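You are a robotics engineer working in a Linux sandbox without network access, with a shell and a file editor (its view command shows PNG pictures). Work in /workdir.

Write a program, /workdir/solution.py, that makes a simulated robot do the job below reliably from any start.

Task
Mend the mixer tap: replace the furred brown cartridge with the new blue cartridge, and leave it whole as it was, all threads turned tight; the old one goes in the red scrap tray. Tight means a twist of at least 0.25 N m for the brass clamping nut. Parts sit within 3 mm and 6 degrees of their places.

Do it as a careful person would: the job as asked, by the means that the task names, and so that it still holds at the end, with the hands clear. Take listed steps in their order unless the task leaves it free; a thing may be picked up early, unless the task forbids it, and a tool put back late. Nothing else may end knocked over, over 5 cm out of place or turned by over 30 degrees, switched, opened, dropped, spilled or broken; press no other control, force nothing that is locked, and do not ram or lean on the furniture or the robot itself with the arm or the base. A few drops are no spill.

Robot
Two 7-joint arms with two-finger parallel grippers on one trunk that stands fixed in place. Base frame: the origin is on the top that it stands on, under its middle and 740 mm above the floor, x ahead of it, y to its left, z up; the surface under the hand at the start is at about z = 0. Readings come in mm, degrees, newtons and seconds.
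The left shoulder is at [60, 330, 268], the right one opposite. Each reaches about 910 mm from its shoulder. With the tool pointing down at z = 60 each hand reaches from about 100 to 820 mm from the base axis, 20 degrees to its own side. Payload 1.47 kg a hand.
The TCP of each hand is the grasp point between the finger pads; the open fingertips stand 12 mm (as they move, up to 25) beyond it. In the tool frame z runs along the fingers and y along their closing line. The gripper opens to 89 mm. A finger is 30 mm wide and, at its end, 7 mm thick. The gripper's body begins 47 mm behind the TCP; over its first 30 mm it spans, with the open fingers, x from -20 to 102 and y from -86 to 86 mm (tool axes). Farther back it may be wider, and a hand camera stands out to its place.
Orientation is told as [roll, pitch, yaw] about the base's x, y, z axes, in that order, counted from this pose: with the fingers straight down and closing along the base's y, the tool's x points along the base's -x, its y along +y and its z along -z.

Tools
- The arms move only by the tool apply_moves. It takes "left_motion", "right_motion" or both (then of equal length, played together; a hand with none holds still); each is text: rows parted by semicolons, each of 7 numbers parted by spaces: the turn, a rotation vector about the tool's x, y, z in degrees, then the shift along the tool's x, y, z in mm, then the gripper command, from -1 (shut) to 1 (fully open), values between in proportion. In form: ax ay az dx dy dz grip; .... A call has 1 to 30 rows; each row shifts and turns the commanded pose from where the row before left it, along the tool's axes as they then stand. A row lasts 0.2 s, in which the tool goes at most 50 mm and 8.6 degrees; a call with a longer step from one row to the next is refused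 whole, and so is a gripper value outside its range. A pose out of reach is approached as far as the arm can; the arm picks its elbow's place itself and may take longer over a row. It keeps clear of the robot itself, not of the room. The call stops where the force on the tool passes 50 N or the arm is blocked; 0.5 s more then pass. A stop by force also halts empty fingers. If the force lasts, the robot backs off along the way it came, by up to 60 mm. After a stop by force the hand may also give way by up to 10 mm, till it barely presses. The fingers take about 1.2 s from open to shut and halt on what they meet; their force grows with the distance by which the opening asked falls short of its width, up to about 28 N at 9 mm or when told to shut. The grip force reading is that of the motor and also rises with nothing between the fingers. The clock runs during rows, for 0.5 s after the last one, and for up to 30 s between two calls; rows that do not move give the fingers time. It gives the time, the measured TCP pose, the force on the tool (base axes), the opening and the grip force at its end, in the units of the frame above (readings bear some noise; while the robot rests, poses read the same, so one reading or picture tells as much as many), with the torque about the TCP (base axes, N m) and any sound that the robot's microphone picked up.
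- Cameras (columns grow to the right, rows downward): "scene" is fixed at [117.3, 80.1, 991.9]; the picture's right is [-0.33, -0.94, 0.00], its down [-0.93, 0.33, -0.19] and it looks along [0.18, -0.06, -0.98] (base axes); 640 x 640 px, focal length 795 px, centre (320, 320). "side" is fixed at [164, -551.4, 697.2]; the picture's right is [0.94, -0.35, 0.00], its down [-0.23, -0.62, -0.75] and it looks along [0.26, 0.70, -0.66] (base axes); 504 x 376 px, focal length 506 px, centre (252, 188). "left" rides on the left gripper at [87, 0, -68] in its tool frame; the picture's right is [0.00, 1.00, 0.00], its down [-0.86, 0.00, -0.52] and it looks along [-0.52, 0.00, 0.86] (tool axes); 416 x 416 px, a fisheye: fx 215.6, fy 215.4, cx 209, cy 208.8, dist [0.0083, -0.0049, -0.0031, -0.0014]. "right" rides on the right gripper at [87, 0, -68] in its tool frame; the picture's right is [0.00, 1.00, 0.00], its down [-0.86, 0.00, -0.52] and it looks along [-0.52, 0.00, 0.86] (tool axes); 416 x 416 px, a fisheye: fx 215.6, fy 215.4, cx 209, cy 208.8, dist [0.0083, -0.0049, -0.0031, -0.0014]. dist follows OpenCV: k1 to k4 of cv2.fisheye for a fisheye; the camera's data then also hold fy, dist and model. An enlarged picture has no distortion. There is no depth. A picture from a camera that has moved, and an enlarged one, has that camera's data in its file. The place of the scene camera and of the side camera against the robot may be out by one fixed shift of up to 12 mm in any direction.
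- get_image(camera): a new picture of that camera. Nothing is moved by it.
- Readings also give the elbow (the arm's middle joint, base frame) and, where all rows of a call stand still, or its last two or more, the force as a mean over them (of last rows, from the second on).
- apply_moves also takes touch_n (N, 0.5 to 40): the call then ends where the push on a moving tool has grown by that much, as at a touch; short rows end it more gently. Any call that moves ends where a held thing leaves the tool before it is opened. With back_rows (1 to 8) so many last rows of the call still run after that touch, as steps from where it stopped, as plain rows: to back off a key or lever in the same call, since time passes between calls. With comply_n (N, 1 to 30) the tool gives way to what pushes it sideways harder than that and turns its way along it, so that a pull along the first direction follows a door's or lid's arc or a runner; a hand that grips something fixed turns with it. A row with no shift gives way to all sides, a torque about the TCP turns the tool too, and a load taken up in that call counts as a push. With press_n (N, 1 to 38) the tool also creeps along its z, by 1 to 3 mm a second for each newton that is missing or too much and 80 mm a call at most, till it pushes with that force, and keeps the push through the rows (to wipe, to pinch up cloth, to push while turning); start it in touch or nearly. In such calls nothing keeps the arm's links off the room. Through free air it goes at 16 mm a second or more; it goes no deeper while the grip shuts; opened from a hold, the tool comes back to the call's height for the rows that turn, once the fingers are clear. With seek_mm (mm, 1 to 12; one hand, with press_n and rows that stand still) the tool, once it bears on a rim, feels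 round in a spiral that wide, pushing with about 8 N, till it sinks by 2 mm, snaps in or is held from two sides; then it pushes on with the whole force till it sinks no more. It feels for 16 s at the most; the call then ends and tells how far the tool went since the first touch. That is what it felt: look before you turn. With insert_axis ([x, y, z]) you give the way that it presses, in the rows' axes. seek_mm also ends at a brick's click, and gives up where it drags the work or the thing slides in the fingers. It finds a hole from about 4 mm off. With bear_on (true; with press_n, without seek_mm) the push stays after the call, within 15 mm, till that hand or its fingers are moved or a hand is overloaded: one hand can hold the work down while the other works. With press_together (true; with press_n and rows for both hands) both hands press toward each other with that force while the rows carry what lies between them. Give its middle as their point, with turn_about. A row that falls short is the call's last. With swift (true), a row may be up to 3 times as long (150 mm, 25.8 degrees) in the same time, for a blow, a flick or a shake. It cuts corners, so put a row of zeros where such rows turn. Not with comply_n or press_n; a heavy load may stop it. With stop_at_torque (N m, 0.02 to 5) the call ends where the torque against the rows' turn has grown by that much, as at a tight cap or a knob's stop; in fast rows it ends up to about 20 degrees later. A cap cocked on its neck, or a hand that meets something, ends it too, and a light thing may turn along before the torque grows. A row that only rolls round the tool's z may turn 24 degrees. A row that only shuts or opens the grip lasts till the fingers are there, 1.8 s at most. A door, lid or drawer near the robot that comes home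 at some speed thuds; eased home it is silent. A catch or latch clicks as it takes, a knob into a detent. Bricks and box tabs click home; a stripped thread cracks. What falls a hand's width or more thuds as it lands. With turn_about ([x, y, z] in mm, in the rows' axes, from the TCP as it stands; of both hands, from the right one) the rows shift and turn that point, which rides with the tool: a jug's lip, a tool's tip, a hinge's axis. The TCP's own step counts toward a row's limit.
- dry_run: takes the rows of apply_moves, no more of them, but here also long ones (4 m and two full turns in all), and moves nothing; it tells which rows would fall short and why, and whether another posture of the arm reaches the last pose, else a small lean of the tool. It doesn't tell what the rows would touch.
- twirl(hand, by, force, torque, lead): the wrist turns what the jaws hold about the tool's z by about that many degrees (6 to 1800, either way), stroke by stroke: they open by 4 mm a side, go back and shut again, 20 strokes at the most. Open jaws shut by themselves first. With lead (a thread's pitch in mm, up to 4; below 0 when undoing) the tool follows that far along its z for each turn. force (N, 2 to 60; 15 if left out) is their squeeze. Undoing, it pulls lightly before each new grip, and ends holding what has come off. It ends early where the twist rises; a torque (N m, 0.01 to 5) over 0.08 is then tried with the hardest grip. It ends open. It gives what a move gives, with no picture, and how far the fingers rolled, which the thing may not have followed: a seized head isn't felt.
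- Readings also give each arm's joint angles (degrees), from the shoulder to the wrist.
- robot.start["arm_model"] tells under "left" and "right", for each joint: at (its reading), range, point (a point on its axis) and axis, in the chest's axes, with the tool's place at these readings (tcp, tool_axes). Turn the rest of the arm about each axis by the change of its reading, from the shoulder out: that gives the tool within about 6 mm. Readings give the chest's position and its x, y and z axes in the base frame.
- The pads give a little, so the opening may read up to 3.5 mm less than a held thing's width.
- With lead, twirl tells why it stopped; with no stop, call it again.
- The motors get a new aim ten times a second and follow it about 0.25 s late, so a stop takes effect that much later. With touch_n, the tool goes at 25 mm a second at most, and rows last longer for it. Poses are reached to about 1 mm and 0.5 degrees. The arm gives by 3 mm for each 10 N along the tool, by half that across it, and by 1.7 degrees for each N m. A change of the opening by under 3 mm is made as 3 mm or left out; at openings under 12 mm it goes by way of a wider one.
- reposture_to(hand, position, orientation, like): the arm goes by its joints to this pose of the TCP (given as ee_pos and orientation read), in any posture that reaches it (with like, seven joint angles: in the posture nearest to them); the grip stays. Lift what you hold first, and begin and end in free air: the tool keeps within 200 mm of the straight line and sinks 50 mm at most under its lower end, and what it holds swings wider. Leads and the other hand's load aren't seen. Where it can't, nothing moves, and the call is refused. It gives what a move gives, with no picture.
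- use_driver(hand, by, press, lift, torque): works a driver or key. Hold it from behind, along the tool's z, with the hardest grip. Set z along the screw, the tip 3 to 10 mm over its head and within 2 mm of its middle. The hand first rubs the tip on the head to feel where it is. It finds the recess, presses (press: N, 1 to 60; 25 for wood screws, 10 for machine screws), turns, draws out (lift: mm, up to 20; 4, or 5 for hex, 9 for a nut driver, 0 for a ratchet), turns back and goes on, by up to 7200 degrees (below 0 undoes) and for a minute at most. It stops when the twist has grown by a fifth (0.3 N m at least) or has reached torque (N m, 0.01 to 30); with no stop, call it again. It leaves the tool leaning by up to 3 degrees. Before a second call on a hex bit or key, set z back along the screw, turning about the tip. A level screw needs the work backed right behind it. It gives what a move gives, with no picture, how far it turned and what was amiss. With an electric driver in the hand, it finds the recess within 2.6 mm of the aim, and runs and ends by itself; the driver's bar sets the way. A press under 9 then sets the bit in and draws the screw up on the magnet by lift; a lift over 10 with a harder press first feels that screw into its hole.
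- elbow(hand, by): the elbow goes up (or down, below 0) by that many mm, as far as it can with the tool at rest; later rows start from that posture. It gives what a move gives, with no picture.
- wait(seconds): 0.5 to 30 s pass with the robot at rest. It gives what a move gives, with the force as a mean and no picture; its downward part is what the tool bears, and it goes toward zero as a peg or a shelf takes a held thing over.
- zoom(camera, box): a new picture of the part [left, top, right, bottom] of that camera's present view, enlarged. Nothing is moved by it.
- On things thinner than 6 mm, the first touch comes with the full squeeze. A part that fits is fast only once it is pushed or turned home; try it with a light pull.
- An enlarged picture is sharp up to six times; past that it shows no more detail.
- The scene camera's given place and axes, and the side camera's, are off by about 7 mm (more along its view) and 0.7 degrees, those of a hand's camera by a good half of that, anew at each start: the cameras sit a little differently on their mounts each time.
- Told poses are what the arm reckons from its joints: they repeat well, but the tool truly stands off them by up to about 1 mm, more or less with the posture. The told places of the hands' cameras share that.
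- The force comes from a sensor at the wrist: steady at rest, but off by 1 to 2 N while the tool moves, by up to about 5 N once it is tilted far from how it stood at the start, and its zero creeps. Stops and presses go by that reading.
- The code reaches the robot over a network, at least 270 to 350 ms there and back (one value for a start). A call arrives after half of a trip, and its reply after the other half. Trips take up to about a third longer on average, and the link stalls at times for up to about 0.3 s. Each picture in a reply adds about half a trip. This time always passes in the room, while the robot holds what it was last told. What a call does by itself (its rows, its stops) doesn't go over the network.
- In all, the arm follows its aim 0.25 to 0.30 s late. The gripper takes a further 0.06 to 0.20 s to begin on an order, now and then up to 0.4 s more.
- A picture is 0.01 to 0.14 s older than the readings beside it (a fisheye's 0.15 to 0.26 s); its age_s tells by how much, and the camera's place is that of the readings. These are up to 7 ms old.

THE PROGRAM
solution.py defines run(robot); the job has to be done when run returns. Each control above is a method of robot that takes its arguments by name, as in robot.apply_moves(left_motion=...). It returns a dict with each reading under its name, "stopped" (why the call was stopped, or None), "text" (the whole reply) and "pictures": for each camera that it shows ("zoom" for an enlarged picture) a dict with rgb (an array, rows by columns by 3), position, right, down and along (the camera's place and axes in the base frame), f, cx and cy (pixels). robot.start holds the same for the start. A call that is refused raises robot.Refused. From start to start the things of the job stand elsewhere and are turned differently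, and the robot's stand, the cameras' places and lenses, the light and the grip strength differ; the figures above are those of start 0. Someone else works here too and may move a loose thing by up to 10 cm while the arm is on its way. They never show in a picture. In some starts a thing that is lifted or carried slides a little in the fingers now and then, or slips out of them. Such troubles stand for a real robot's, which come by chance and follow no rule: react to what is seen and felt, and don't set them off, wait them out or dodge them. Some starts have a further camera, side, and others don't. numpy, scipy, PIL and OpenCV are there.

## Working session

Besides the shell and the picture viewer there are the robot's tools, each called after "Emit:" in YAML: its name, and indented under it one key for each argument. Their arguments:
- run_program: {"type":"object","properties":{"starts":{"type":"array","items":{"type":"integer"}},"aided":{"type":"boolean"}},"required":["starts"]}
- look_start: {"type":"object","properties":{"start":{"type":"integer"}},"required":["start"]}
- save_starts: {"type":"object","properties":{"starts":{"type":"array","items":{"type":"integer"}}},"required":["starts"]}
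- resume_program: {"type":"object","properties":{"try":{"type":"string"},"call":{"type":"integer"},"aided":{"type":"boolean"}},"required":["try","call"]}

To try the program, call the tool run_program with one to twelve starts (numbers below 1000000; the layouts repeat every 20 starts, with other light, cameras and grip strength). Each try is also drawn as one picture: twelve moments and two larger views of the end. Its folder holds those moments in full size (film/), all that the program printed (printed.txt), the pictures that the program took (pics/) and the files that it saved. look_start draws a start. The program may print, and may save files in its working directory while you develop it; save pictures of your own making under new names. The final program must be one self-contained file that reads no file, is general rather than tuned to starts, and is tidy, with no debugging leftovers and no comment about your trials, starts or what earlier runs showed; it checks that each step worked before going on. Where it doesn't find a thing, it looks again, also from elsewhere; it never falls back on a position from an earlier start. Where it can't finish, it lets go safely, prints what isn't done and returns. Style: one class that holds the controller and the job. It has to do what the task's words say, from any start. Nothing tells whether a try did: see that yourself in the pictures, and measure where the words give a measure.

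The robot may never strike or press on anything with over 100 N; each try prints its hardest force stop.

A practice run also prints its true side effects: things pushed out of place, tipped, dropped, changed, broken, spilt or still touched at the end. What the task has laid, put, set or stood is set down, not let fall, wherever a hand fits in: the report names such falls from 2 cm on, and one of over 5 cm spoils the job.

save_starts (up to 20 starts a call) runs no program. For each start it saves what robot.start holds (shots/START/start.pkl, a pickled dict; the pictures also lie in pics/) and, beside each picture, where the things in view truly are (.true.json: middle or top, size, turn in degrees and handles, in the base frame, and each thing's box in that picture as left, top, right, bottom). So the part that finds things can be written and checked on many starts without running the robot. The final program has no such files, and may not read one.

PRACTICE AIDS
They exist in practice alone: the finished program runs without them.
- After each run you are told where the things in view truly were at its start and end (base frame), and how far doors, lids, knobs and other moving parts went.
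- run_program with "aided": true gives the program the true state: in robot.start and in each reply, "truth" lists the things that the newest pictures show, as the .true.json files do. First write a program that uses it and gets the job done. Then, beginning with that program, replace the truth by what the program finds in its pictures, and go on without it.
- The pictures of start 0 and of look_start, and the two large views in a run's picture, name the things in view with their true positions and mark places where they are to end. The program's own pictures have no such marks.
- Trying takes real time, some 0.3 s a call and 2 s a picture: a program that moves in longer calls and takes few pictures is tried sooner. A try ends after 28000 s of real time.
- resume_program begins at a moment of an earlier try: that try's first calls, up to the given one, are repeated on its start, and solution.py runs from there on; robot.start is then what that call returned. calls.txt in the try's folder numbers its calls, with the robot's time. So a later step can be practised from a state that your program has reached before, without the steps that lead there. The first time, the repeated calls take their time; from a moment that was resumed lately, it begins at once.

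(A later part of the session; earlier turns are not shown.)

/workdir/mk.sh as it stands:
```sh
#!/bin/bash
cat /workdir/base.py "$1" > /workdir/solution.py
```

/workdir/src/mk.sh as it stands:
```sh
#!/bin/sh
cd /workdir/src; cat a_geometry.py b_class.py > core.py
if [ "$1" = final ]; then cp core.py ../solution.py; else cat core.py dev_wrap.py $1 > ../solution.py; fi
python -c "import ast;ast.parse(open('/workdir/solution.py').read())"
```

```bash
cd /workdir/src; sed -n 431,836p b_class.py
```

```text
            depths = np.outer(np.arange(-18, 30, 1.5), unit(views[0].at[:3, 3] - centre))
            guesses += sweep(shape, guesses, views[1], depths, 1.5)[:4]

        def credit(found):
            worth, at = found
            if norm(place(at, shape.middle)[:2] - self.tap[:2, 3]) < 30:
                return 0.0
            return worth + 0.04 * (tilt_of(at) < 10) - np.clip(0.03 * (abs(hover(shape, at, relief)) - 3), 0, 0.15)

        at = max(best_fits(shape, guesses, views, leeway((2, 2, 3), (5, 5, 5)), others), key=credit)[1]
        found = fit(shape, at, views, leeway((1, 1, 1), (3, 3, 3)), others)
        return credit(found), settled(shape, found[1], relief)

    def leads(self, name, near, view, before, anywhere):
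        """Spots in reach that have a part's colour, have changed since the survey and, unless anywhere, are free."""
        score = np.exp(-norm(view.tint - PARTS[name].tint, axis=2) ** 2 / 0.3 ** 2)
        if name != 'new':
            tone, beside = view.tone - np.median(view.tone - before.tone, (0, 1)), np.ones((3, 3))
            change = np.maximum(tone - cv2.dilate(before.tone, beside), cv2.erode(before.tone, beside) - tone).max(2)
            score = np.clip(change / 0.25 - 0.3, 0, 1) * (score + 0.2)
        known = [(PARTS['dome'].shape, self.tap @ pose([0, 0, z])) for z in (82, 135)]
        known.append((PARTS['lever'].shape, self.tap @ pose([0, 0, PARTS['lever'].seat])))
        known += [(PARTS[other].shape, at) for other, at in self.places.items() if other != name and not anywhere]
        pixels, shows = level_pixels(view, BOARD_TOP + 12)
        shows &= (self.ground < 100) & (norm(GRID - SHOULDER, axis=2) < 690)
        score = sample((score * (1 - covered_by(view, known))).astype(np.float32), pixels) * shows
        return peaks(cv2.GaussianBlur(score, (0, 0), 4) / (1 + norm(GRID - near, axis=2) / 400), 45, 0.05, 4)

    def search(self, name, near, best):
        """Looks for a part from every lookout, to better the best find so far, first near a spot."""
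        good, tried = 0.75 * PARTS[name].clarity, []
        for anywhere in (False, True):
            for stance, before in sorted(self.lookouts, key=lambda lookout: norm(lookout[0][:2] - near)):
                self.travel(stance, OPEN)
                for spot in self.leads(name, near, self.look(), before, anywhere):
                    if all(norm(spot - other) > 20 for other in tried):
                        tried.append(spot)
                        with suppress(LookupError):
                            best = max(best, self.examine(name, spot), key=lambda found: found[0])
                        if best[0] > good:
                            return best[1]
            at = self.find_on_tap(name) if not anywhere and name not in self.stack else None
            if at is not None:
                return at
        if best[0] < 0.6 * good:
            raise LookupError(f'the {PARTS[name].title} was not found')
        return best[1]

    def find(self, name):
        """Where a loose part is now: it is looked for where it was last, then everywhere."""
        part, last = PARTS[name], self.places.get(name)
        near = self.tap[:2, 3] if last is None else place(last, part.shape.middle)[:2]
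        worth, at = 0.0, None
        if last is not None and self.over_tap(last):
            at = self.find_on_tap(name)
            worth = float(at is not None)
        elif last is not None:
            worth, at = self.examine(name, near, yaw_of(last))
        moved = at is None or norm(place(at, part.shape.middle)[:2] - near) > 15
        sure = worth > (0.75 if moved else 0.65) * part.clarity
        self.places[name] = at if sure else self.search(name, near, (worth, at))
        return self.places[name]

    def measure_grasp(self):
        """Measures how the held part sits in the fingers."""
        part, hand = PARTS[self.held], frame(self.seen)
        shape, expected = NEAR_LEVER if self.held == 'lever' else part.shape, hand @ self.grasp
        view = self.look_closely(place(expected, shape.middle), shape.size.max() / 2 + 13)
        others = [(pads(round(self.reading['left_finger_gap'])), hand)]
        keyed = part.period == 360
        guesses = [nudge(expected, hand[:3, 3] - 10 * hand[:3, 2], np.r_[0, 0, 0, swing * hand[:3, 1]]) @ pose(yaw=turn)
                   for swing in range(-40, 41, 8) for turn in (range(-24, 25, 8) if keyed else [0])]
        guesses = sweep(shape, guesses, view, lattice((9, 0, 18), 1.5) @ hand[:3, :3].T, 1.5, others)[:3]
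        freedom = np.vstack([leeway((1.5, 0.4, 3), (0.5, 3, 0), hand), leeway((0, 0, 0), (0, 0, 6 * keyed), expected)])
        worth, at = best_fits(shape, [expected, *guesses], [view], freedom, others)[0]
        worth, at = fit(shape, at, [view], 0.4 * freedom, others)
        if worth > 0.55 * part.clarity:
            self.grasp = inv(hand) @ at
        return worth > 0.55 * part.clarity

    # ------------------------------------------------------------ handling

    def choose_grip(self, name, at):
        """A grip that is free and in reach, as (part in hand, width, whether it is the plain one)."""
        part = PARTS[name]
        turns = sorted(np.arange(-180, 180, 60 if name == 'nut' else 15), key=abs)
        if name == 'lever':
            turns = [turn for turn in turns if abs(np.sin(np.radians(turn))) < 0.55]
        plain = [(plain_grip(part, turn), part.width) for turn in turns] if tilt_of(at) < 25 else []
        for ground in (self.ground, self.bare):
            free, crowded = self.relief(name, ground), self.relief(ground=ground)
            for is_plain in (True, False):
                asked = []
                for grasp, width in plain if is_plain else other_grips(part, at, self.rng):
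                    stance, before = stance_of(at @ inv(grasp)), stance_of(at @ inv(grasp) @ pose([0, 0, 35]))
                    if (len(asked) > 40 or any(np.abs(stance - other)[3:].max() < 12 for other in asked)
                            or headroom(self.swept(stance, opening(width)), free) < 0.8
                            or headroom(self.swept(before, opening(width)), crowded) < 0.8):
                        continue
                    asked.append(stance)
                    if self.reaches(before, stance):
                        return grasp, width, is_plain
        raise LookupError(f'the hand can\'t get at the {part.title}')

    def pick_up(self, name):
        """Finds a part, grips it and frees it; tells whether it is held in the plain grip."""
        at = self.find(name)
        grasp, width, is_plain = self.choose_grip(name, at)
        stance, before = stance_of(at @ inv(grasp)), stance_of(at @ inv(grasp) @ pose([0, 0, 35]))
        self.travel(before, opening(width))
        self.move(stance, step=5, touch_n=5)
        if norm(self.aim[:3] - stance[:3]) < 4:
            self.jaws(0)
        if self.gap or abs(self.reading['left_finger_gap'] - width) > 4.5:
            self.jaws(opening(width))
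            self.move(before, step=15)
            raise LookupError(f'the fingers missed the {PARTS[name].title}')
        self.held, self.grasp = name, grasp
        del self.places[name]
        if name == 'nut' and self.over_tap(at):
            self.unscrew(PARTS['nut'].seat + THREAD - place(inv(self.tap), at[:3, 3])[2])
        elif self.move(raised(self.aim, 22), step=2) or self.reading['left_force'][2] < -12:
            self.move(stance, step=2)
            self.let_go()
            raise LookupError(f'the {PARTS[name].title} would not come up')
        return is_plain

    def let_go(self):
        """Opens the fingers and draws them back off the part."""
        self.let_loose()
        self.jaws(min(opening(self.reading['left_finger_gap']), OPEN))
        self.move(stance_of(frame(self.aim) @ pose([0, 0, 35])), step=12)

    def landing(self, spots):
        """A free and reachable stance that has the held part just on the floor at one of the spots."""
        part, width = PARTS[self.held], self.reading['left_finger_gap']
        lean = best_lean(part, self.grasp, width)[1]
        relief, asked = self.relief(), 0
        for spot in spots:
            floor = relief[cells(spot)]
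            for yaw in sorted([self.aim[5], *range(15, 300, 15)], key=lambda yaw: abs(yaw - self.aim[5])):
                stance = np.array([0, 0, 0, *lean, yaw])
                stance[:2] = spot - place(frame(stance) @ self.grasp, part.shape.middle)[:2]
                stance[2] = floor - self.swept(stance, opening(width))[:, 2].min()
                points = self.swept(stance, opening(width))
                if headroom(points, np.where(relief > floor + 1, relief + 8, 0)) < -0.5 or asked > 60:
                    continue
                asked += 1
                if self.reaches(raised(stance, 20), stance):
                    return spot, stance
        raise LookupError(f'there is no room to set the {part.title} down')

    def set_down(self, spots):
        """Sets the held part down by touch at one of the spots, as near to upright as the grip allows."""
        spot, stance = self.landing(spots)
        self.travel(raised(stance, 95))
        doubt = 45
        if self.measure_grasp():
            with suppress(LookupError):
                (spot, stance), doubt = self.landing([spot, *spots]), 14
        self.travel(raised(stance, 95))
        if not self.move(raised(stance, doubt + 6), step=5, touch_n=5):
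            self.move(raised(stance, -15), step=3, touch_n=3)
        if self.aim[2] > stance[2] + doubt:
            self.ground[norm(GRID - spot, axis=2) < 15] = self.aim[2] - stance[2] + BOARD_TOP
            raise LookupError(f'something lies where the {PARTS[self.held].title} was to go')
        self.let_go()

    def fetch(self, name):
        """Gets a part into the plain grip, moving it and standing it up first if need be."""
        for _ in range(7):
            if self.pick_up(name):
                return
            self.set_down(self.free_spots())
            self.get_ready()
        raise LookupError(f'the {PARTS[name].title} could not be stood up')

    def regrip(self, by):
        """Lets go of the nut, turns the hand by a whole number of its flats and takes it again."""
        name, self.held = self.held, None
        to = np.array([*self.tap[:2, 3], self.seen[2], 0, 0, self.aim[5] + by])
        self.jaws(62)
        self.spin(by, step=20)
        self.move(to)
        rest = self.twist()
        self.held = name
        self.jaws(0)
        return rest

    def twist(self, count=1):
        """The torque about the upright."""
        readings = [self.reading] + [self.robot.wait(seconds=0.5) for _ in range(count - 1)]
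        return float(np.median([reading['left_ft_torque'][2] for reading in readings]))

    def unscrew(self, depth):
        """Turns the gripped nut out of some depth of thread, and on until a light pull takes it up."""
        left = 0
        for again in range(9):
            if left <= 0:
                if not self.move(raised(self.aim, 5), step=0.7, touch_n=7):
                    return
                left = 240 if again else 360 * max(depth, 0) / PITCH + 120
            if not again:
                self.spin(12, step=3)
            if abs(self.twist()) > 0.7:
                break
            if self.aim[5] > 180:
                self.regrip(-60 * int((self.aim[5] + 15) / 60))
            by = min(max(left, 30), 305 - self.aim[5])
            left = 0 if self.spin(by, rise=by * PITCH / 360, stop_at_torque=0.3) else left - by
        self.let_go()
        raise LookupError('the nut would not come off')

    def screw_tight(self):
        """Runs the nut down its thread and pulls it tight."""
        rest, turned = 0.0, 0.0
        for _ in range(10):
            if self.aim[5] < 60:
                rest = self.regrip(60 * int((310 - self.aim[5]) / 60))
            start = self.aim[5]
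            near_seat = turned + start > 360 * THREAD / PITCH - 90
            stopped = self.spin(10 - start, step=10 if near_seat else 13, press_n=4, stop_at_torque=0.35)
            twists = [0.0]
            for step in range(16 if stopped else 0):
                twists.append(self.twist(5) - rest)
                if np.mean(twists[-2:]) > TIGHT:
                    return
                if step > 5 and max(twists[-2:]) < 0.15:
                    break
                self.spin(-1.5)
            turned += start - self.aim[5]
        self.let_go()
        raise LookupError('the nut did not come tight')

    def seat_stance(self, name, height):
        """The stance that holds the part on the tap's axis, turned as it belongs, with its foot at a height."""
        part = PARTS[name]
        yaw, wish = (self.nut_yaw + 17, 280) if name == 'nut' else (0, self.tap_stance()[5])
        stances = [stance_of(self.tap @ pose([0, 0, height], yaw=yaw + turn) @ inv(self.grasp))
                   for turn in np.arange(0, 360, part.period)]
        return min(stances, key=lambda stance: abs(stance[5] - wish))

    def feel_in(self, name, seated):
        """Lowers the held part by touch toward its seat, working it off any rim; tells whether it has gone on."""
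        for remedy in ('edge', 'edge', 'edge', 'spiral', 'edge', 'edge', 'spiral', None):
            unloaded = self.load()
            self.move(np.array([*self.aim[:2], seated[2] - 4, *seated[3:]]), step=3, touch_n=4)
            if self.aim[2] < seated[2] + PARTS[name].entry:
                return True
            if remedy == 'edge':
                self.edge_off(name, unloaded)
            elif remedy == 'spiral':
                self.play([[0] * 6] * 5, self.aim, press_n=8, seek_mm=4)
                self.move(raised(self.aim, 2), step=3)
        return False

    def edge_off(self, name, unloaded):
        """Lets the held part slide off the rim that it bears on; if it won't, shifts it the way the torque tells."""
        rim = self.aim[2]
        self.play([[0] * 6] * 5, self.aim, press_n=7, comply_n=2)
        if self.aim[2] > rim - 2.5:
            # A cover bears on the side that it has to go to, a cartridge on the other.
            force, torque = self.load() - unloaded
            x, y, _ = 1000 * torque - np.cross(frame(self.seen)[:3, :3] @ self.grasp[:3, 3], force)
            hop = (0.8 if name in COVERS else -0.8) * unit(np.array([-y, x]))
            self.move(raised(self.aim, 6), step=3)
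            self.move(self.aim + [*hop, 0, 0, 0, 0])

    def enter(self, name):
        """Lines the held part up over the tap and lowers it on; where that fails it measures anew."""
        part, top = PARTS[name], self.stack_top()
        for _ in range(3):
            self.travel(self.seat_stance(name, top + 40))
            measured = self.measure_grasp()
            offset = place(self.grasp, [0, 0, part.tips]) - [0, 0, -fingertip(part.width)]
            if not measured or tilt_of(self.grasp) > 15 or norm(offset) > 9:
                raise LookupError(f'the {part.title} sits badly in the fingers')
            self.measure_tap()
            for height in (top + 14, top + 5):
                self.move(self.seat_stance(name, height), step=12)
            if self.feel_in(name, self.seat_stance(name, part.seat)):
                return
        raise LookupError(f'the {part.title} would not go on')

    def poke(self, name):
        """Pushes a snap fit home with the fingertips on its top."""
        part = PARTS[name]
        on_top = self.tap_stance(height=part.seat + part.shape.size[2] + fingertip(part.poke))
        self.travel(raised(on_top, 12), part.poke)
        self.move(raised(on_top, -12), step=3, touch_n=4)
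        self.press(32)
        self.move(raised(on_top, 35), step=12)

    def misfit(self, name):
        """How far a part just let go of stands above its seat; without end if it is askew or not there."""
        part, at = PARTS[name], self.find_on_tap(name)
        if at is None:
            return np.inf
        self.places[name] = at
        at = inv(self.tap) @ at
        askew = tilt_of(at) > 4.5 or norm(at[:2, 3]) > 2.5 or (part.period == 360 and abs(yaw_of(at)) > 3.5)
        return np.inf if askew else at[2, 3] - part.seat

    # ------------------------------------------------------------ steps

    def prepare(self):
        """Makes room for the left arm and learns the scene."""
        self.clear_right_arm()
        self.get_ready()
        self.spot_tap()
        self.calibrate()
        self.survey()

    def take_off(self, name):
        """Takes a cover off the tap and parks it on the board."""
        self.unseat(name)
        self.fetch(name)
        self.set_down(self.free_spots())

    def unseat(self, name):
        if name in self.stack:
            self.places[name] = self.tap @ pose([0, 0, PARTS[name].seat], yaw=self.stack.pop(name))
            if name == 'nut':
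                self.nut_yaw = yaw_of(inv(self.tap) @ self.find('nut'))

    def scrap(self, name):
        """Sees to it that the old cartridge ends up in the tray."""
        if name in self.stack or name in self.fallen or not self.in_tray(name):
            self.fallen.discard(name)
            self.unseat(name)
            self.fetch(name)
            self.find_tray()
            self.set_down([place(self.tray, [x, 0, 0])[:2] for x in (0, 15, -15)])
            if not self.in_tray(name):
                raise LookupError(f'the {PARTS[name].title} is not in the tray')

    def in_tray(self, name):
        self.find_tray()
        x, y, z = place(inv(self.tray) @ self.find(name), PARTS[name].shape.middle)
        return abs(x) < 42 and abs(y) < 32 and z < 55

    def put_on(self, name):
        """Fits a part to the tap and checks that it is home."""
        part = PARTS[name]
        self.fetch(name)
        self.enter(name)
        if name == 'nut':
            self.screw_tight()
        snapped = name != 'nut' and self.press(part.press)
        self.let_go()
        high = self.misfit(name)
        if part.poke is not None and high < part.entry and (not snapped or high > 1.5):
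            self.poke(name)
            high = self.misfit(name)
        if high > 2.0:
            raise LookupError(f'the {part.title} is not home')
        self.stack[name] = round(yaw_of(inv(self.tap) @ self.places.pop(name))) % 60 if name == 'nut' else 0

    def empty_hand(self):
        """Puts down whatever is still held, on the board if it can; a part that is on the tap is left there."""
        if self.held:
            part, at = PARTS[self.held], frame(self.seen) @ self.grasp
            if self.over_tap(at) and at[2, 3] < part.seat + part.entry:
                self.let_go()
        if self.held:
            try:
                self.set_down(self.free_spots())
            except (LookupError, self.robot.Refused):
                if self.held:
                    self.move(raised(self.aim, -250), step=5, touch_n=3)
                    self.let_go()

    def persist(self, step, *names):
        """Repeats a step until it has worked."""
        for again in range(8):
            try:
                self.empty_hand()
                if again:
                    self.get_ready()
                return step(*names)
            except (LookupError, self.robot.Refused) as trouble:
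                print(f'Trying again: {trouble}.')
        raise RuntimeError('it went wrong too often')

    def run(self):
        steps = ([('find the tap', self.prepare), ('find the new cartridge', self.find, 'new')]
                 + [(f'take off the {PARTS[name].title}', self.take_off, name) for name in COVERS]
                 + [('put the old cartridge in the tray', self.scrap, 'old')]
                 + [(f'fit the {PARTS[name].title}', self.put_on, name) for name in ('new', *COVERS[::-1])]
                 + [('check the tray', self.scrap, 'old')])
        try:
            while steps:
                self.persist(*steps[0][1:])
                steps.pop(0)
            print('The tap is mended and the old cartridge is in the tray.')
        except Exception as trouble:
            print(f'Stopped: {trouble}. Not done: {"; ".join(words for words, *_ in steps)}.')
        try:
            self.empty_hand()
            self.move(raised(self.aim, max(300 - self.aim[2], 0)))
        except (LookupError, self.robot.Refused) as trouble:
            print(f'The hand could not be drawn clear: {trouble}.')


def run(robot):
    TapMender(robot).run()
```

```bash
cd /workdir/src; cat dev_wrap.py; ls /workdir /workdir/runs 2>/dev/null | tail -40
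```

```text
# ================= development wrapper =================
import pickle, time, traceback
np.set_printoptions(suppress=True, precision=1, linewidth=250)
KEY = dict(cap='lever cap', lever='tap lever', ring='ring', dome='dome', nut='nut', old='brown', new='blue', tray='tray', body='tap body')


class Spy:
    def __init__(self, robot):
        self.r = robot; self.start = robot.start; self.Refused = robot.Refused
        self.truth = {}; self.n = 0; self.shots = []; self.owner = None; self.tags = []; self.out = open('log.txt', 'w'); self.calls = []
        self.take(robot.start)

    def take(self, r):
        for t in r.get('truth', []):
            if 'centre' in t:
                for n, key in KEY.items():
                    if key in t['name']: self.truth[n] = dict(t, n=self.n)

    def say(self, *a):
        print('%4d' % self.n, '  ' * len(self.tags), *a, file=self.out, flush=True)

    def __getattr__(self, name):
        def call(**k):
            self.n += 1
            r = getattr(self.r, name)(**k); self.take(r); o = self.owner
            self.calls.append((self.n, name, k, {a: v for a, v in r.items() if a not in ('pictures', 'truth')}, list(self.tags)))
            for cam, p in (r.get('pictures') or {}).items():
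                f = '%04d_%s.jpg' % (self.n, '_'.join(self.tags[-2:]))
                f = f[:-4] + '.png'; cv2.imwrite(f, p['rgb'][..., ::-1])
                self.shots.append(dict(file=f, n=self.n, tags=list(self.tags), cam={a: v for a, v in p.items() if a != 'rgb'}, seen=o.seen.copy(), gap=o.reading['left_finger_gap'],
                                       truth=dict(self.truth), held=o.held, grasp=o.grasp, mend=o.mend, tap=o.tap, stack=dict(o.stack), places=dict(o.places), tray=o.tray))
            if name == 'apply_moves':
                heard = [x for x in r['text'].split('\n') if x.startswith('heard') or 'out of reach' in x]
                opts = {a: v for a, v in k.items() if 'motion' not in a}
                if heard or r['stopped'] or opts:
                    self.say('.', opts, r['left_ee_pos'], r['left_orientation'], 'F', r['left_force'], 'Tz', r['left_ft_torque'][2], 'gap', r['left_finger_gap'], (r['stopped'] or '').split('): ')[-1][:40], heard or '')
            return r
        return call


def true_error(spy, name, at):
    t = spy.truth.get(name)
    if t is None: return ''
    c = place(at, PARTS[name].shape.middle); p = PARTS[name]
    yaw = (yaw_of(at) - (t['yaw'] - 90) + p.period / 2) % p.period - p.period / 2 if p.period > 15 and t['tilt'] < 30 else 0
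    return 'at %s tilt %.0f | ERR %s yaw %.0f truetilt %s age %d' % (c, tilt_of(at), c - t['centre'], yaw, t['tilt'], spy.n - t['n'])


def traced(name, after=None):
    def method(self, *a, **k):
        spy = self.robot; label = a[0] if a and isinstance(a[0], str) else (self.held or '')
        spy.tags.append(name + (('-' + label) if label else '')); t = time.process_time()
        if after is None: spy.say(name, label, 't', self.reading['t'])
        try:
            r = getattr(TapMender, name)(self, *a, **k)
            if after: spy.say(name, label, after(self, r, *a), '(%.1fs)' % (time.process_time() - t))
            return r
        except Exception as e:
            spy.say('!!', name, label, repr(e)); raise
        finally:
            spy.tags.pop()
    return method


_fit = fit
WORTH = [0]
def fit(*a, **k):
    r = _fit(*a, **k); WORTH[0] = r[0]; return r
_best = best_fits
def best_fits(*a, **k):
    r = _best(*a, **k); WORTH[0] = r[0][0]; return r


def tap_error(s):
    t = s.robot.truth.get('body')
    if t is None: return ''
    return '%s yaw %.1f | true %s %s' % (s.tap[:3, 3], yaw_of(s.tap), t['centre'], t['yaw'])


class Dev(TapMender):
    for _n in ('take_off', 'scrap', 'put_on', 'set_down', 'search', 'enter', 'get_ready', 'poke', 'unscrew', 'screw_tight'): locals()[_n] = traced(_n)
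    spot_tap = traced('spot_tap', lambda s, r: 'w %.2f %s' % (WORTH[0], tap_error(s)))
    calibrate = traced('calibrate', lambda s, r: '%s %s' % (s.mend[:3, 3], tap_error(s)))
    survey = traced('survey', lambda s, r: (np.savez_compressed('maps.npz', ground=s.ground, board=s.board), 'tray', None if s.tray is None else s.tray[:3, 3], s.robot.truth.get('tray', {}).get('centre'))[1:])
    find_tray = traced('find_tray', lambda s, r: (s.tray[:3, 3], round(yaw_of(s.tray)), s.robot.truth.get('tray', {}).get('centre'), s.robot.truth.get('tray', {}).get('yaw')))
    measure_tap = traced('measure_tap', lambda s, r: 'w %.2f %s' % (WORTH[0], tap_error(s)))
    find_on_tap = traced('find_on_tap', lambda s, r, n: 'w %.2f ' % WORTH[0] + ('NONE' if r is None else 'rel %s ' % (inv(s.tap) @ r)[:3, 3] + true_error(s.robot, n, r)))
    examine = traced('examine', lambda s, r, n, spot, *a: 'spot %s w %.2f ' % (spot, r[0]) + ('NONE true %s %s' % (s.robot.truth.get(n, {}).get('centre'), s.robot.truth.get(n, {}).get('tilt')) if r[1] is None else true_error(s.robot, n, r[1])))
    measure_grasp = traced('measure_grasp', lambda s, r: '%s w %.2f rel %s tilt %.1f yaw %.0f ' % (r, WORTH[0], s.grasp[:3, 3], tilt_of(s.grasp), yaw_of(s.grasp)) + true_error(s.robot, s.held, frame(s.seen) @ s.grasp))
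    choose_grip = traced('choose_grip', lambda s, r, n, at: 'plain %s width %s stance %s' % (r[2], r[1], stance_of(at @ inv(r[0]))) + ('' if r[2] else ' lean %s' % (best_lean(PARTS[n], r[0], r[1]),)))
    landing = traced('landing', lambda s, r, *a: r[1])
    misfit = traced('misfit', lambda s, r, n: '%.1f true %s' % (r, s.robot.truth.get(n, {}).get('foot_top_z')))
    twist = traced('twist', lambda s, r, *a: '%.2f yaw %.1f' % (r, s.seen[5]))


def run(robot):
    spy = Spy(robot); job = spy.owner = Dev(spy)
    try:
        MAIN(job)
    except Exception:
        spy.say(traceback.format_exc()); print(traceback.format_exc()[-600:])
    finally:
        spy.say('END t', job.reading['t'], 'cpu', round(time.process_time()))
        pickle.dump((spy.calls, spy.shots), open('log.pkl', 'wb'))


def MAIN(job):
    job.run()
023_start50
023_start51
024_start20
025_start46
026_start22
026_start29
026_start47
027_start22
027_start29
027_start47
028_start102
028_start103
028_start105
028_start107
028_start108
028_start112
028_start113
028_start114
028_start115
028_start116
028_start117
028_start119
029_start103
030_start103
031_start103
031_start20
031_start22
031_start39
032_start120
032_start121
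032_start122
032_start123
032_start124
032_start125
032_start126
032_start127
032_start128
032_start129
032_start130
032_start131
```

```bash
cd /workdir/src; ./mk.sh; wc -l ../solution.py
```

```text
1522 ../solution.py
```

Emit:
run_program:
  starts: [130,132,133,134,135,136,137,138,139,140,141,142]
  aided: true

```text
start 130: the program ran to its end; ended at 1144 s after 599 calls; force stops 0; side effects: none; picture: runs/033_start130/film.png
truly, at the start (base frame, mm): new blue cartridge middle [292.0, 13.0, 49.0], turned 122.0 degrees; yellow limit ring middle [305.0, 135.0, 129.0], turned -90.0 degrees; chrome dome cover middle [305.0, 135.0, 102.0], turned -90.0 degrees; chrome tap lever middle [276.0, 135.0, 152.0], turned -90.0 degrees; black lever cap middle [305.0, 135.0, 169.0], turned -90.0 degrees; red scrap tray top [330.0, -127.0, 14.0], turned -90.0 degrees; tap body middle [281.0, 135.0, 52.0], turned -90.0 degrees; red scrap tray middle [330.0, -127.0, 25.0], turned -90.0 degrees; tap service board middle [340.0, 135.0, 5.0], turned -90.0 degrees; tap leaflet middle [603.0, 107.0, 133.0], turned -90.0 degrees
truly, at the end (base frame, mm): new blue cartridge middle [303.0, 135.0, 113.0], turned -90.0 degrees; yellow limit ring middle [304.0, 136.0, 129.0], turned -135.0 degrees; chrome dome cover middle [305.0, 135.0, 102.0], turned -89.0 degrees; chrome tap lever middle [277.0, 135.0, 152.0], turned -90.0 degrees; black lever cap middle [305.0, 135.0, 169.0], turned 115.0 degrees; furred brown cartridge middle [329.0, -127.0, 53.0], turned -75.0 degrees; red scrap tray top [330.0, -127.0, 14.0], turned -90.0 degrees; red scrap tray middle [330.0, -127.0, 25.0], turned -90.0 degrees; orange towel middle [342.0, -320.0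, 23.0], its own corners [[318.0, -364.0, 3.0], [451.0, -435.0, 11.0], [455.0, -369.0, 25.0], [205.0, -308.0, 3.0]], 26% lying open; tap body middle [282.0, 135.0, 52.0], turned -90.0 degrees; tap service board middle [340.0, 135.0, 5.0], turned -90.0 degrees; tap leaflet middle [603.0, 107.0, 133.0], turned -90.0 degrees
Trying again: the lever cap slipped out of the fingers.
Trying again: the limit ring slipped out of the fingers.
Trying again: the new cartridge slipped out of the fingers.
Trying again: the new cartridge is not home.
Trying again: the new cartridge is not home.
The tap is mended and the old cartridge is in the tray.

start 132: the program ran to its end; ended at 1008 s after 512 calls; force stops 0; side effects: none; picture: runs/033_start132/film.png
truly, at the start (base frame, mm): new blue cartridge middle [210.0, -12.0, 49.0], turned 117.0 degrees; yellow limit ring middle [305.0, 135.0, 129.0], turned -90.0 degrees; chrome dome cover middle [305.0, 135.0, 102.0], turned -90.0 degrees; chrome tap lever middle [276.0, 135.0, 152.0], turned -90.0 degrees; black lever cap middle [305.0, 135.0, 169.0], turned -90.0 degrees; red scrap tray top [330.0, -127.0, 14.0], turned -90.0 degrees; red scrap tray middle [330.0, -127.0, 25.0], turned -90.0 degrees; tap body middle [281.0, 135.0, 52.0], turned -90.0 degrees; tap leaflet middle [607.0, 120.0, 133.0], turned -92.0 degrees; tap service board middle [340.0, 135.0, 5.0], turned -90.0 degrees; orange towel middle [342.0, -319.0, 23.0], its own corners [[318.0, -363.0, 3.0], [451.0, -435.0, 11.0], [455.0, -369.0, 25.0], [205.0, -308.0, 3.0]], 26% lying open
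truly, at the end (base frame, mm): new blue cartridge middle [303.0, 134.0, 113.0], turned -91.0 degrees; yellow limit ring middle [304.0, 134.0, 129.0], turned -89.0 degrees; chrome dome cover middle [305.0, 135.0, 102.0], turned -80.0 degrees; chrome tap lever middle [277.0, 134.0, 152.0], turned -89.0 degrees; black lever cap middle [305.0, 135.0, 169.0], turned -87.0 degrees; furred brown cartridge middle [330.0, -127.0, 53.0], turned -75.0 degrees; red scrap tray top [330.0, -127.0, 14.0], turned -90.0 degrees; red scrap tray middle [330.0, -127.0, 25.0], turned -90.0 degrees; orange towel middle [342.0, -319.0, 23.0], its own corners [[318.0, -363.0, 3.0], [451.0, -435.0, 11.0], [455.0, -369.0, 25.0], [205.0, -308.0, 3.0]], 26% lying open; tap body middle [282.0, 135.0, 52.0], turned -90.0 degrees; tap service board middle [340.0, 135.0, 5.0], turned -90.0 degrees; tap leaflet middle [608.0, 119.0, 133.0], turned -92.0 degrees
Trying again: the lever slipped out of the fingers.
The tap is mended and the old cartridge is in the tray.

start 133: the program ran to its end; ended at 905 s after 466 calls; force stops 0; side effects: none; picture: runs/033_start133/film.png
truly, at the start (base frame, mm): new blue cartridge middle [307.0, 35.0, 49.0], turned 30.0 degrees; yellow limit ring middle [305.0, 135.0, 129.0], turned -90.0 degrees; chrome dome cover middle [305.0, 135.0, 102.0], turned -90.0 degrees; chrome tap lever middle [276.0, 135.0, 152.0], turned -90.0 degrees; black lever cap middle [305.0, 135.0, 169.0], turned -90.0 degrees; red scrap tray top [300.0, -120.0, 14.0], turned -34.0 degrees; tap body middle [281.0, 135.0, 52.0], turned -90.0 degrees; red scrap tray middle [300.0, -120.0, 25.0], turned -34.0 degrees; tap leaflet middle [598.0, 172.0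, 133.0], turned -90.0 degrees; tap service board middle [340.0, 135.0, 5.0], turned -90.0 degrees; teal work t-shirt middle [361.0, 594.0, 46.0], its own corners (two of the hem, then the upper outer ends) [[404.0, 692.0, 2.0], [385.0, 660.0, 1.0], [321.0, 690.0, 31.0], [336.0, 690.0, 4.0]], the middle of its top edge [339.0, 535.0, 79.0], 12% lying open; orange towel middle [342.0, -320.0, 23.0], its own corners [[318.0, -364.0, 3.0], [451.0, -435.0, 11.0], [455.0, -369.0, 25.0], [205.0, -308.0, 3.0]], 26% lying open
truly, at the end (base frame, mm): new blue cartridge middle [303.0, 135.0, 113.0], turned -91.0 degrees; yellow limit ring middle [304.0, 135.0, 129.0], turned -88.0 degrees; chrome dome cover middle [305.0, 135.0, 102.0], turned -90.0 degrees; chrome tap lever middle [276.0, 135.0, 152.0], turned -89.0 degrees; black lever cap middle [305.0, 135.0, 169.0], turned -95.0 degrees; furred brown cartridge middle [298.0, -120.0, 53.0], turned -68.0 degrees; red scrap tray top [300.0, -120.0, 14.0], turned -34.0 degrees; red scrap tray middle [300.0, -120.0, 25.0], turned -34.0 degrees; orange towel middle [342.0, -320.0, 23.0], its own corners [[318.0, -364.0, 3.0], [451.0, -435.0, 11.0], [455.0, -369.0, 25.0], [205.0, -308.0, 3.0]], 26% lying open; tap body middle [281.0, 135.0, 52.0], turned -90.0 degrees; tap service board middle [340.0, 135.0, 5.0], turned -90.0 degrees
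Trying again: the fingers missed the dome cover.
Trying again: the lever sits badly in the fingers.
The tap is mended and the old cartridge is in the tray.

start 134: the program ran to its end; ended at 767 s after 417 calls; force stops 0; side effects: none; picture: runs/033_start134/film.png
truly, at the start (base frame, mm): new blue cartridge middle [294.0, 36.0, 49.0], turned -153.0 degrees; yellow limit ring middle [305.0, 135.0, 129.0], turned -90.0 degrees; chrome dome cover middle [305.0, 135.0, 102.0], turned -90.0 degrees; chrome tap lever middle [276.0, 135.0, 152.0], turned -90.0 degrees; black lever cap middle [305.0, 135.0, 169.0], turned -90.0 degrees; red scrap tray top [330.0, -127.0, 14.0], turned -90.0 degrees; red scrap tray middle [330.0, -127.0, 25.0], turned -90.0 degrees; tap body middle [281.0, 135.0, 52.0], turned -90.0 degrees; tap service board middle [340.0, 135.0, 5.0], turned -90.0 degrees; orange towel middle [342.0, -319.0, 23.0], its own corners [[318.0, -363.0, 3.0], [451.0, -435.0, 11.0], [455.0, -369.0, 25.0], [205.0, -308.0, 3.0]], 26% lying open; tap leaflet middle [610.0, 104.0, 133.0], turned -89.0 degrees
truly, at the end (base frame, mm): new blue cartridge middle [303.0, 134.0, 113.0], turned -91.0 degrees; yellow limit ring middle [304.0, 135.0, 129.0], turned -91.0 degrees; chrome dome cover middle [305.0, 135.0, 102.0], turned -91.0 degrees; chrome tap lever middle [276.0, 134.0, 152.0], turned -90.0 degrees; black lever cap middle [305.0, 135.0, 169.0], turned -93.0 degrees; furred brown cartridge middle [329.0, -128.0, 53.0], turned -75.0 degrees; red scrap tray top [330.0, -127.0, 14.0], turned -90.0 degrees; red scrap tray middle [330.0, -127.0, 25.0], turned -90.0 degrees; orange towel middle [342.0, -319.0, 23.0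], its own corners [[318.0, -363.0, 3.0], [451.0, -435.0, 11.0], [455.0, -369.0, 25.0], [205.0, -308.0, 3.0]], 26% lying open; tap body middle [281.0, 135.0, 52.0], turned -91.0 degrees; tap service board middle [340.0, 135.0, 5.0], turned -90.0 degrees; tap leaflet middle [610.0, 104.0, 133.0], turned -89.0 degrees
The tap is mended and the old cartridge is in the tray.

start 135: the program ran to its end; ended at 788 s after 411 calls; force stops 0; side effects: none; picture: runs/033_start135/film.png
truly, at the start (base frame, mm): new blue cartridge middle [203.0, -11.0, 49.0], turned -46.0 degrees; yellow limit ring middle [305.0, 185.0, 129.0], turned -90.0 degrees; chrome dome cover middle [305.0, 185.0, 102.0], turned -90.0 degrees; chrome tap lever middle [276.0, 185.0, 152.0], turned -90.0 degrees; black lever cap middle [305.0, 185.0, 169.0], turned -90.0 degrees; red scrap tray top [330.0, -77.0, 14.0], turned -90.0 degrees; teal work t-shirt middle [361.0, 644.0, 46.0], its own corners (two of the hem, then the upper outer ends) [[404.0, 742.0, 2.0], [385.0, 710.0, 1.0], [321.0, 741.0, 31.0], [335.0, 740.0, 4.0]], the middle of its top edge [339.0, 585.0, 79.0], 12% lying open; tap leaflet middle [614.0, 197.0, 133.0], turned -89.0 degrees; red scrap tray middle [330.0, -77.0, 25.0], turned -90.0 degrees; tap body middle [281.0, 185.0, 52.0], turned -90.0 degrees; orange towel middle [342.0, -269.0, 23.0], its own corners [[318.0, -313.0, 3.0], [451.0, -385.0, 11.0], [455.0, -319.0, 25.0], [205.0, -258.0, 3.0]], 26% lying open; tap service board middle [340.0, 185.0, 5.0], turned -90.0 degrees
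truly, at the end (base frame, mm): new blue cartridge middle [303.0, 185.0, 113.0], turned -91.0 degrees; yellow limit ring middle [304.0, 185.0, 129.0], turned -90.0 degrees; chrome dome cover middle [305.0, 185.0, 102.0], turned -89.0 degrees; chrome tap lever middle [276.0, 185.0, 152.0], turned -90.0 degrees; black lever cap middle [305.0, 185.0, 169.0], turned -83.0 degrees; furred brown cartridge middle [330.0, -77.0, 53.0], turned -75.0 degrees; red scrap tray top [330.0, -77.0, 14.0], turned -90.0 degrees; red scrap tray middle [330.0, -77.0, 25.0], turned -90.0 degrees; orange towel middle [342.0, -269.0, 23.0], its own corners [[318.0, -313.0, 3.0], [451.0, -385.0, 11.0], [455.0, -319.0, 25.0], [205.0, -258.0, 3.0]], 26% lying open; tap body middle [281.0, 185.0, 52.0], turned -90.0 degrees; tap service board middle [340.0, 185.0, 5.0], turned -90.0 degrees; tap leaflet middle [614.0, 197.0, 133.0], turned -89.0 degrees
The tap is mended and the old cartridge is in the tray.

start 136: the program ran to its end; ended at 795 s after 413 calls; force stops 0; side effects: none; picture: runs/033_start136/film.png
truly, at the start (base frame, mm): new blue cartridge middle [279.0, 16.0, 49.0], turned 100.0 degrees; yellow limit ring middle [305.0, 135.0, 129.0], turned -90.0 degrees; chrome dome cover middle [305.0, 135.0, 102.0], turned -90.0 degrees; chrome tap lever middle [276.0, 135.0, 152.0], turned -90.0 degrees; black lever cap middle [305.0, 135.0, 169.0], turned -90.0 degrees; red scrap tray top [330.0, -127.0, 14.0], turned -90.0 degrees; red scrap tray middle [330.0, -127.0, 25.0], turned -90.0 degrees; tap body middle [281.0, 135.0, 52.0], turned -90.0 degrees; tap leaflet middle [610.0, 150.0, 133.0], turned -90.0 degrees; tap service board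 middle [340.0, 135.0, 5.0], turned -90.0 degrees; orange towel middle [342.0, -319.0, 23.0], its own corners [[318.0, -363.0, 3.0], [451.0, -435.0, 11.0], [455.0, -369.0, 25.0], [205.0, -308.0, 3.0]], 26% lying open
truly, at the end (base frame, mm): new blue cartridge middle [303.0, 135.0, 113.0], turned -90.0 degrees; yellow limit ring middle [304.0, 134.0, 129.0], turned -105.0 degrees; chrome dome cover middle [305.0, 135.0, 102.0], turned -90.0 degrees; chrome tap lever middle [277.0, 135.0, 152.0], turned -89.0 degrees; black lever cap middle [305.0, 135.0, 169.0], turned -92.0 degrees; furred brown cartridge middle [329.0, -128.0, 53.0], turned -75.0 degrees; red scrap tray top [330.0, -127.0, 14.0], turned -90.0 degrees; red scrap tray middle [330.0, -127.0, 25.0], turned -90.0 degrees; orange towel middle [342.0, -319.0, 23.0], its own corners [[318.0, -363.0, 3.0], [451.0, -435.0, 11.0], [455.0, -369.0, 25.0], [205.0, -308.0, 3.0]], 26% lying open; tap body middle [282.0, 135.0, 52.0], turned -90.0 degrees; tap service board middle [340.0, 135.0, 5.0], turned -90.0 degrees; tap leaflet middle [610.0, 150.0, 133.0], turned -90.0 degrees
The tap is mended and the old cartridge is in the tray.

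start 137: the program ran to its end; ended at 816 s after 444 calls; force stops 0; side effects: none; picture: runs/033_start137/film.png
truly, at the start (base frame, mm): new blue cartridge middle [269.0, -32.0, 49.0], turned -108.0 degrees; yellow limit ring middle [255.0, 85.0, 129.0], turned -90.0 degrees; chrome dome cover middle [255.0, 85.0, 102.0], turned -90.0 degrees; chrome tap lever middle [226.0, 85.0, 152.0], turned -90.0 degrees; black lever cap middle [255.0, 85.0, 169.0], turned -90.0 degrees; red scrap tray top [128.0, -73.0, 11.0], turned -100.0 degrees; tap body middle [231.0, 85.0, 52.0], turned -90.0 degrees; tap leaflet middle [557.0, 57.0, 133.0], turned -89.0 degrees; tap service board middle [290.0, 85.0, 5.0], turned -90.0 degrees
truly, at the end (base frame, mm): new blue cartridge middle [252.0, 84.0, 113.0], turned -92.0 degrees; yellow limit ring middle [254.0, 85.0, 129.0], turned -135.0 degrees; chrome dome cover middle [254.0, 85.0, 102.0], turned -101.0 degrees; chrome tap lever middle [226.0, 85.0, 152.0], turned -91.0 degrees; black lever cap middle [254.0, 85.0, 169.0], turned -92.0 degrees; furred brown cartridge middle [118.0, -74.0, 49.0], turned -80.0 degrees; red scrap tray top [127.0, -73.0, 11.0], turned -100.0 degrees; red scrap tray middle [126.0, -73.0, 22.0], turned -100.0 degrees; tap body middle [231.0, 85.0, 52.0], turned -91.0 degrees; tap service board middle [290.0, 85.0, 5.0], turned -90.0 degrees; orange towel middle [292.0, -370.0, 23.0], its own corners [[268.0, -414.0, 3.0], [401.0, -485.0, 11.0], [405.0, -419.0, 25.0], [155.0, -358.0, 3.0]], 26% lying open
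Trying again: the limit ring slipped out of the fingers.
The tap is mended and the old cartridge is in the tray.

start 138: the program ran to its end; ended at 1012 s after 533 calls; force stops 0; side effects: none; picture: runs/033_start138/film.png
truly, at the start (base frame, mm): new blue cartridge middle [241.0, -113.0, 49.0], turned 75.0 degrees; yellow limit ring middle [305.0, 135.0, 129.0], turned -90.0 degrees; chrome dome cover middle [305.0, 135.0, 102.0], turned -90.0 degrees; chrome tap lever middle [276.0, 135.0, 152.0], turned -90.0 degrees; black lever cap middle [305.0, 135.0, 169.0], turned -90.0 degrees; red scrap tray top [330.0, -127.0, 14.0], turned -90.0 degrees; tap body middle [281.0, 135.0, 52.0], turned -90.0 degrees; red scrap tray middle [330.0, -127.0, 25.0], turned -90.0 degrees; tap service board middle [340.0, 135.0, 5.0], turned -90.0 degrees; tap leaflet middle [605.0, 79.0, 133.0], turned -92.0 degrees; orange towel middle [342.0, -319.0, 23.0], its own corners [[318.0, -363.0, 3.0], [451.0, -435.0, 11.0], [455.0, -369.0, 25.0], [205.0, -308.0, 3.0]], 26% lying open; teal work t-shirt middle [361.0, 594.0, 46.0], its own corners (two of the hem, then the upper outer ends) [[404.0, 692.0, 2.0], [385.0, 660.0, 1.0], [321.0, 691.0, 31.0], [335.0, 690.0, 4.0]], the middle of its top edge [339.0, 535.0, 79.0], 12% lying open
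truly, at the end (base frame, mm): new blue cartridge middle [303.0, 135.0, 113.0], turned -91.0 degrees; yellow limit ring middle [304.0, 135.0, 129.0], turned -97.0 degrees; chrome dome cover middle [304.0, 135.0, 102.0], turned -83.0 degrees; chrome tap lever middle [276.0, 136.0, 152.0], turned -92.0 degrees; black lever cap middle [304.0, 135.0, 169.0], turned -95.0 degrees; furred brown cartridge middle [330.0, -127.0, 53.0], turned -75.0 degrees; red scrap tray top [330.0, -127.0, 14.0], turned -90.0 degrees; red scrap tray middle [330.0, -127.0, 25.0], turned -90.0 degrees; orange towel middle [342.0, -319.0, 23.0], its own corners [[318.0, -363.0, 3.0], [451.0, -435.0, 11.0], [455.0, -369.0, 25.0], [205.0, -308.0, 3.0]], 26% lying open; tap body middle [281.0, 135.0, 52.0], turned -91.0 degrees; tap service board middle [340.0, 135.0, 5.0], turned -90.0 degrees; tap leaflet middle [605.0, 79.0, 133.0], turned -92.0 degrees
Trying again: the clamping nut slipped out of the fingers.
Trying again: the fingers missed the clamping nut.
The tap is mended and the old cartridge is in the tray.

start 139: the program ran to its end; ended at 944 s after 510 calls; force stops 0; side effects: none; picture: runs/033_start139/film.png
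truly, at the start (base frame, mm): new blue cartridge middle [132.0, 31.0, 16.0], turned 90.0 degrees; yellow limit ring middle [305.0, 135.0, 129.0], turned -90.0 degrees; chrome dome cover middle [305.0, 135.0, 102.0], turned -90.0 degrees; chrome tap lever middle [276.0, 135.0, 152.0], turned -90.0 degrees; black lever cap middle [305.0, 135.0, 169.0], turned -90.0 degrees; red scrap tray top [326.0, -91.0, 14.0], turned -105.0 degrees; red scrap tray middle [326.0, -91.0, 25.0], turned -105.0 degrees; tap body middle [281.0, 135.0, 52.0], turned -90.0 degrees; tap leaflet middle [608.0, 218.0, 133.0], turned -93.0 degrees; tap service board middle [340.0, 135.0, 5.0], turned -90.0 degrees; orange towel middle [342.0, -319.0, 23.0], its own corners [[318.0, -363.0, 3.0], [451.0, -435.0, 11.0], [455.0, -369.0, 25.0], [205.0, -308.0, 3.0]], 26% lying open; teal work t-shirt middle [361.0, 594.0, 46.0], its own corners (two of the hem, then the upper outer ends) [[404.0, 692.0, 2.0], [385.0, 660.0, 1.0], [321.0, 691.0, 31.0], [335.0, 690.0, 4.0]], the middle of its top edge [339.0, 535.0, 79.0], 12% lying open
truly, at the end (base frame, mm): new blue cartridge middle [303.0, 135.0, 113.0], turned -91.0 degrees; yellow limit ring middle [305.0, 134.0, 129.0], turned -45.0 degrees; chrome dome cover middle [305.0, 135.0, 102.0], turned -91.0 degrees; chrome tap lever middle [276.0, 135.0, 152.0], turned -89.0 degrees; black lever cap middle [305.0, 135.0, 169.0], turned -89.0 degrees; furred brown cartridge middle [325.0, -91.0, 53.0], turned -75.0 degrees; red scrap tray top [326.0, -91.0, 14.0], turned -105.0 degrees; red scrap tray middle [326.0, -91.0, 25.0], turned -105.0 degrees; tap body middle [281.0, 135.0, 52.0], turned -90.0 degrees; orange towel middle [342.0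, -319.0, 23.0], its own corners [[318.0, -363.0, 3.0], [451.0, -435.0, 11.0], [455.0, -369.0, 25.0], [205.0, -308.0, 3.0]], 26% lying open; tap service board middle [340.0, 135.0, 5.0], turned -90.0 degrees
Trying again: the limit ring slipped out of the fingers.
The tap is mended and the old cartridge is in the tray.

start 140: the program ran to its end; ended at 771 s after 428 calls; force stops 0; side effects: none; picture: runs/033_start140/film.png
truly, at the start (base frame, mm): new blue cartridge middle [232.0, -4.0, 49.0], turned 58.0 degrees; yellow limit ring middle [305.0, 135.0, 129.0], turned -90.0 degrees; chrome dome cover middle [305.0, 135.0, 102.0], turned -90.0 degrees; chrome tap lever middle [276.0, 135.0, 152.0], turned -90.0 degrees; black lever cap middle [305.0, 135.0, 169.0], turned -90.0 degrees; red scrap tray top [231.0, -95.0, 14.0], turned 168.0 degrees; tap body middle [281.0, 135.0, 52.0], turned -90.0 degrees; tap service board middle [340.0, 135.0, 5.0], turned -90.0 degrees; red scrap tray middle [231.0, -95.0, 25.0], turned 168.0 degrees; tap leaflet middle [605.0, 80.0, 133.0], turned -87.0 degrees; orange towel middle [342.0, -319.0, 23.0], its own corners [[318.0, -363.0, 3.0], [451.0, -435.0, 11.0], [455.0, -369.0, 25.0], [205.0, -308.0, 3.0]], 26% lying open; teal work t-shirt middle [361.0, 594.0, 46.0], its own corners (two of the hem, then the upper outer ends) [[404.0, 692.0, 2.0], [385.0, 660.0, 1.0], [321.0, 691.0, 31.0], [335.0, 690.0, 4.0]], the middle of its top edge [339.0, 535.0, 79.0], 12% lying open
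truly, at the end (base frame, mm): new blue cartridge middle [303.0, 135.0, 113.0], turned -91.0 degrees; yellow limit ring middle [304.0, 134.0, 129.0], turned -90.0 degrees; chrome dome cover middle [305.0, 135.0, 102.0], turned -89.0 degrees; chrome tap lever middle [276.0, 135.0, 152.0], turned -90.0 degrees; black lever cap middle [305.0, 135.0, 169.0], turned -90.0 degrees; furred brown cartridge middle [231.0, -96.0, 53.0], turned -77.0 degrees; red scrap tray top [231.0, -95.0, 14.0], turned 168.0 degrees; red scrap tray middle [231.0, -95.0, 25.0], turned 168.0 degrees; tap body middle [281.0, 135.0, 52.0], turned -90.0 degrees; orange towel middle [342.0, -319.0, 23.0], its own corners [[318.0, -363.0, 3.0], [451.0, -435.0, 11.0], [455.0, -369.0, 25.0], [205.0, -308.0, 3.0]], 26% lying open; tap service board middle [340.0, 135.0, 5.0], turned -90.0 degrees
The tap is mended and the old cartridge is in the tray.

start 141: the program ran to its end; ended at 753 s after 425 calls; force stops 0; side effects: none; picture: runs/033_start141/film.png
truly, at the start (base frame, mm): new blue cartridge middle [317.0, 5.0, 49.0], turned -132.0 degrees; yellow limit ring middle [305.0, 135.0, 129.0], turned -90.0 degrees; chrome dome cover middle [305.0, 135.0, 102.0], turned -90.0 degrees; chrome tap lever middle [276.0, 135.0, 152.0], turned -90.0 degrees; black lever cap middle [305.0, 135.0, 169.0], turned -90.0 degrees; red scrap tray top [330.0, -127.0, 14.0], turned -90.0 degrees; tap body middle [281.0, 135.0, 52.0], turned -90.0 degrees; tap service board middle [340.0, 135.0, 5.0], turned -90.0 degrees; tap leaflet middle [615.0, 181.0, 133.0], turned -90.0 degrees; red scrap tray middle [330.0, -127.0, 25.0], turned -90.0 degrees; teal work t-shirt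 middle [361.0, 594.0, 46.0], its own corners (two of the hem, then the upper outer ends) [[404.0, 692.0, 2.0], [385.0, 660.0, 1.0], [321.0, 691.0, 31.0], [335.0, 690.0, 4.0]], the middle of its top edge [339.0, 535.0, 79.0], 12% lying open; orange towel middle [342.0, -319.0, 23.0], its own corners [[318.0, -363.0, 3.0], [451.0, -435.0, 11.0], [455.0, -369.0, 25.0], [205.0, -308.0, 3.0]], 26% lying open
truly, at the end (base frame, mm): new blue cartridge middle [304.0, 136.0, 113.0], turned -90.0 degrees; yellow limit ring middle [305.0, 136.0, 129.0], turned -91.0 degrees; chrome dome cover middle [305.0, 136.0, 102.0], turned -99.0 degrees; chrome tap lever middle [277.0, 136.0, 152.0], turned -91.0 degrees; black lever cap middle [305.0, 136.0, 169.0], turned -93.0 degrees; furred brown cartridge middle [330.0, -128.0, 53.0], turned -74.0 degrees; red scrap tray top [330.0, -127.0, 14.0], turned -90.0 degrees; red scrap tray middle [330.0, -127.0, 25.0], turned -90.0 degrees; orange towel middle [342.0, -319.0, 23.0], its own corners [[318.0, -363.0, 3.0], [451.0, -435.0, 11.0], [455.0, -369.0, 25.0], [205.0, -308.0, 3.0]], 26% lying open; tap body middle [281.0, 136.0, 52.0], turned -90.0 degrees; tap service board middle [340.0, 136.0, 5.0], turned -90.0 degrees
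The tap is mended and the old cartridge is in the tray.

start 142: the program ran to its end; ended at 831 s after 445 calls; force stops 0; side effects: none; picture: runs/033_start142/film.png
truly, at the start (base frame, mm): new blue cartridge middle [308.0, 26.0, 49.0], turned 30.0 degrees; yellow limit ring middle [305.0, 185.0, 129.0], turned -90.0 degrees; chrome dome cover middle [305.0, 185.0, 102.0], turned -90.0 degrees; chrome tap lever middle [276.0, 185.0, 152.0], turned -90.0 degrees; black lever cap middle [305.0, 185.0, 169.0], turned -90.0 degrees; red scrap tray top [181.0, -19.0, 12.0], turned -62.0 degrees; tap leaflet middle [598.0, 186.0, 133.0], turned -90.0 degrees; teal work t-shirt middle [361.0, 644.0, 46.0], its own corners (two of the hem, then the upper outer ends) [[404.0, 742.0, 2.0], [385.0, 710.0, 1.0], [321.0, 740.0, 31.0], [336.0, 740.0, 4.0]], the middle of its top edge [339.0, 585.0, 79.0], 12% lying open; tap body middle [281.0, 185.0, 52.0], turned -90.0 degrees; tap service board middle [340.0, 185.0, 5.0], turned -90.0 degrees; orange towel middle [342.0, -270.0, 23.0], its own corners [[318.0, -314.0, 3.0], [451.0, -385.0, 11.0], [455.0, -319.0, 25.0], [205.0, -258.0, 3.0]], 26% lying open
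truly, at the end (base frame, mm): new blue cartridge middle [304.0, 185.0, 113.0], turned -90.0 degrees; yellow limit ring middle [305.0, 184.0, 129.0], turned -90.0 degrees; chrome dome cover middle [305.0, 185.0, 102.0], turned -99.0 degrees; chrome tap lever middle [277.0, 185.0, 152.0], turned -89.0 degrees; black lever cap middle [305.0, 185.0, 169.0], turned -111.0 degrees; furred brown cartridge middle [169.0, -20.0, 50.0], turned -80.0 degrees; red scrap tray top [180.0, -19.0, 12.0], turned -63.0 degrees; red scrap tray middle [178.0, -19.0, 23.0], turned -63.0 degrees; tap body middle [282.0, 185.0, 52.0], turned -90.0 degrees; tap service board middle [340.0, 185.0, 5.0], turned -90.0 degrees; orange towel middle [342.0, -270.0, 23.0], its own corners [[318.0, -314.0, 3.0], [451.0, -385.0, 11.0], [455.0, -319.0, 25.0], [205.0, -258.0, 3.0]], 26% lying open
The tap is mended and the old cartridge is in the tray.
```

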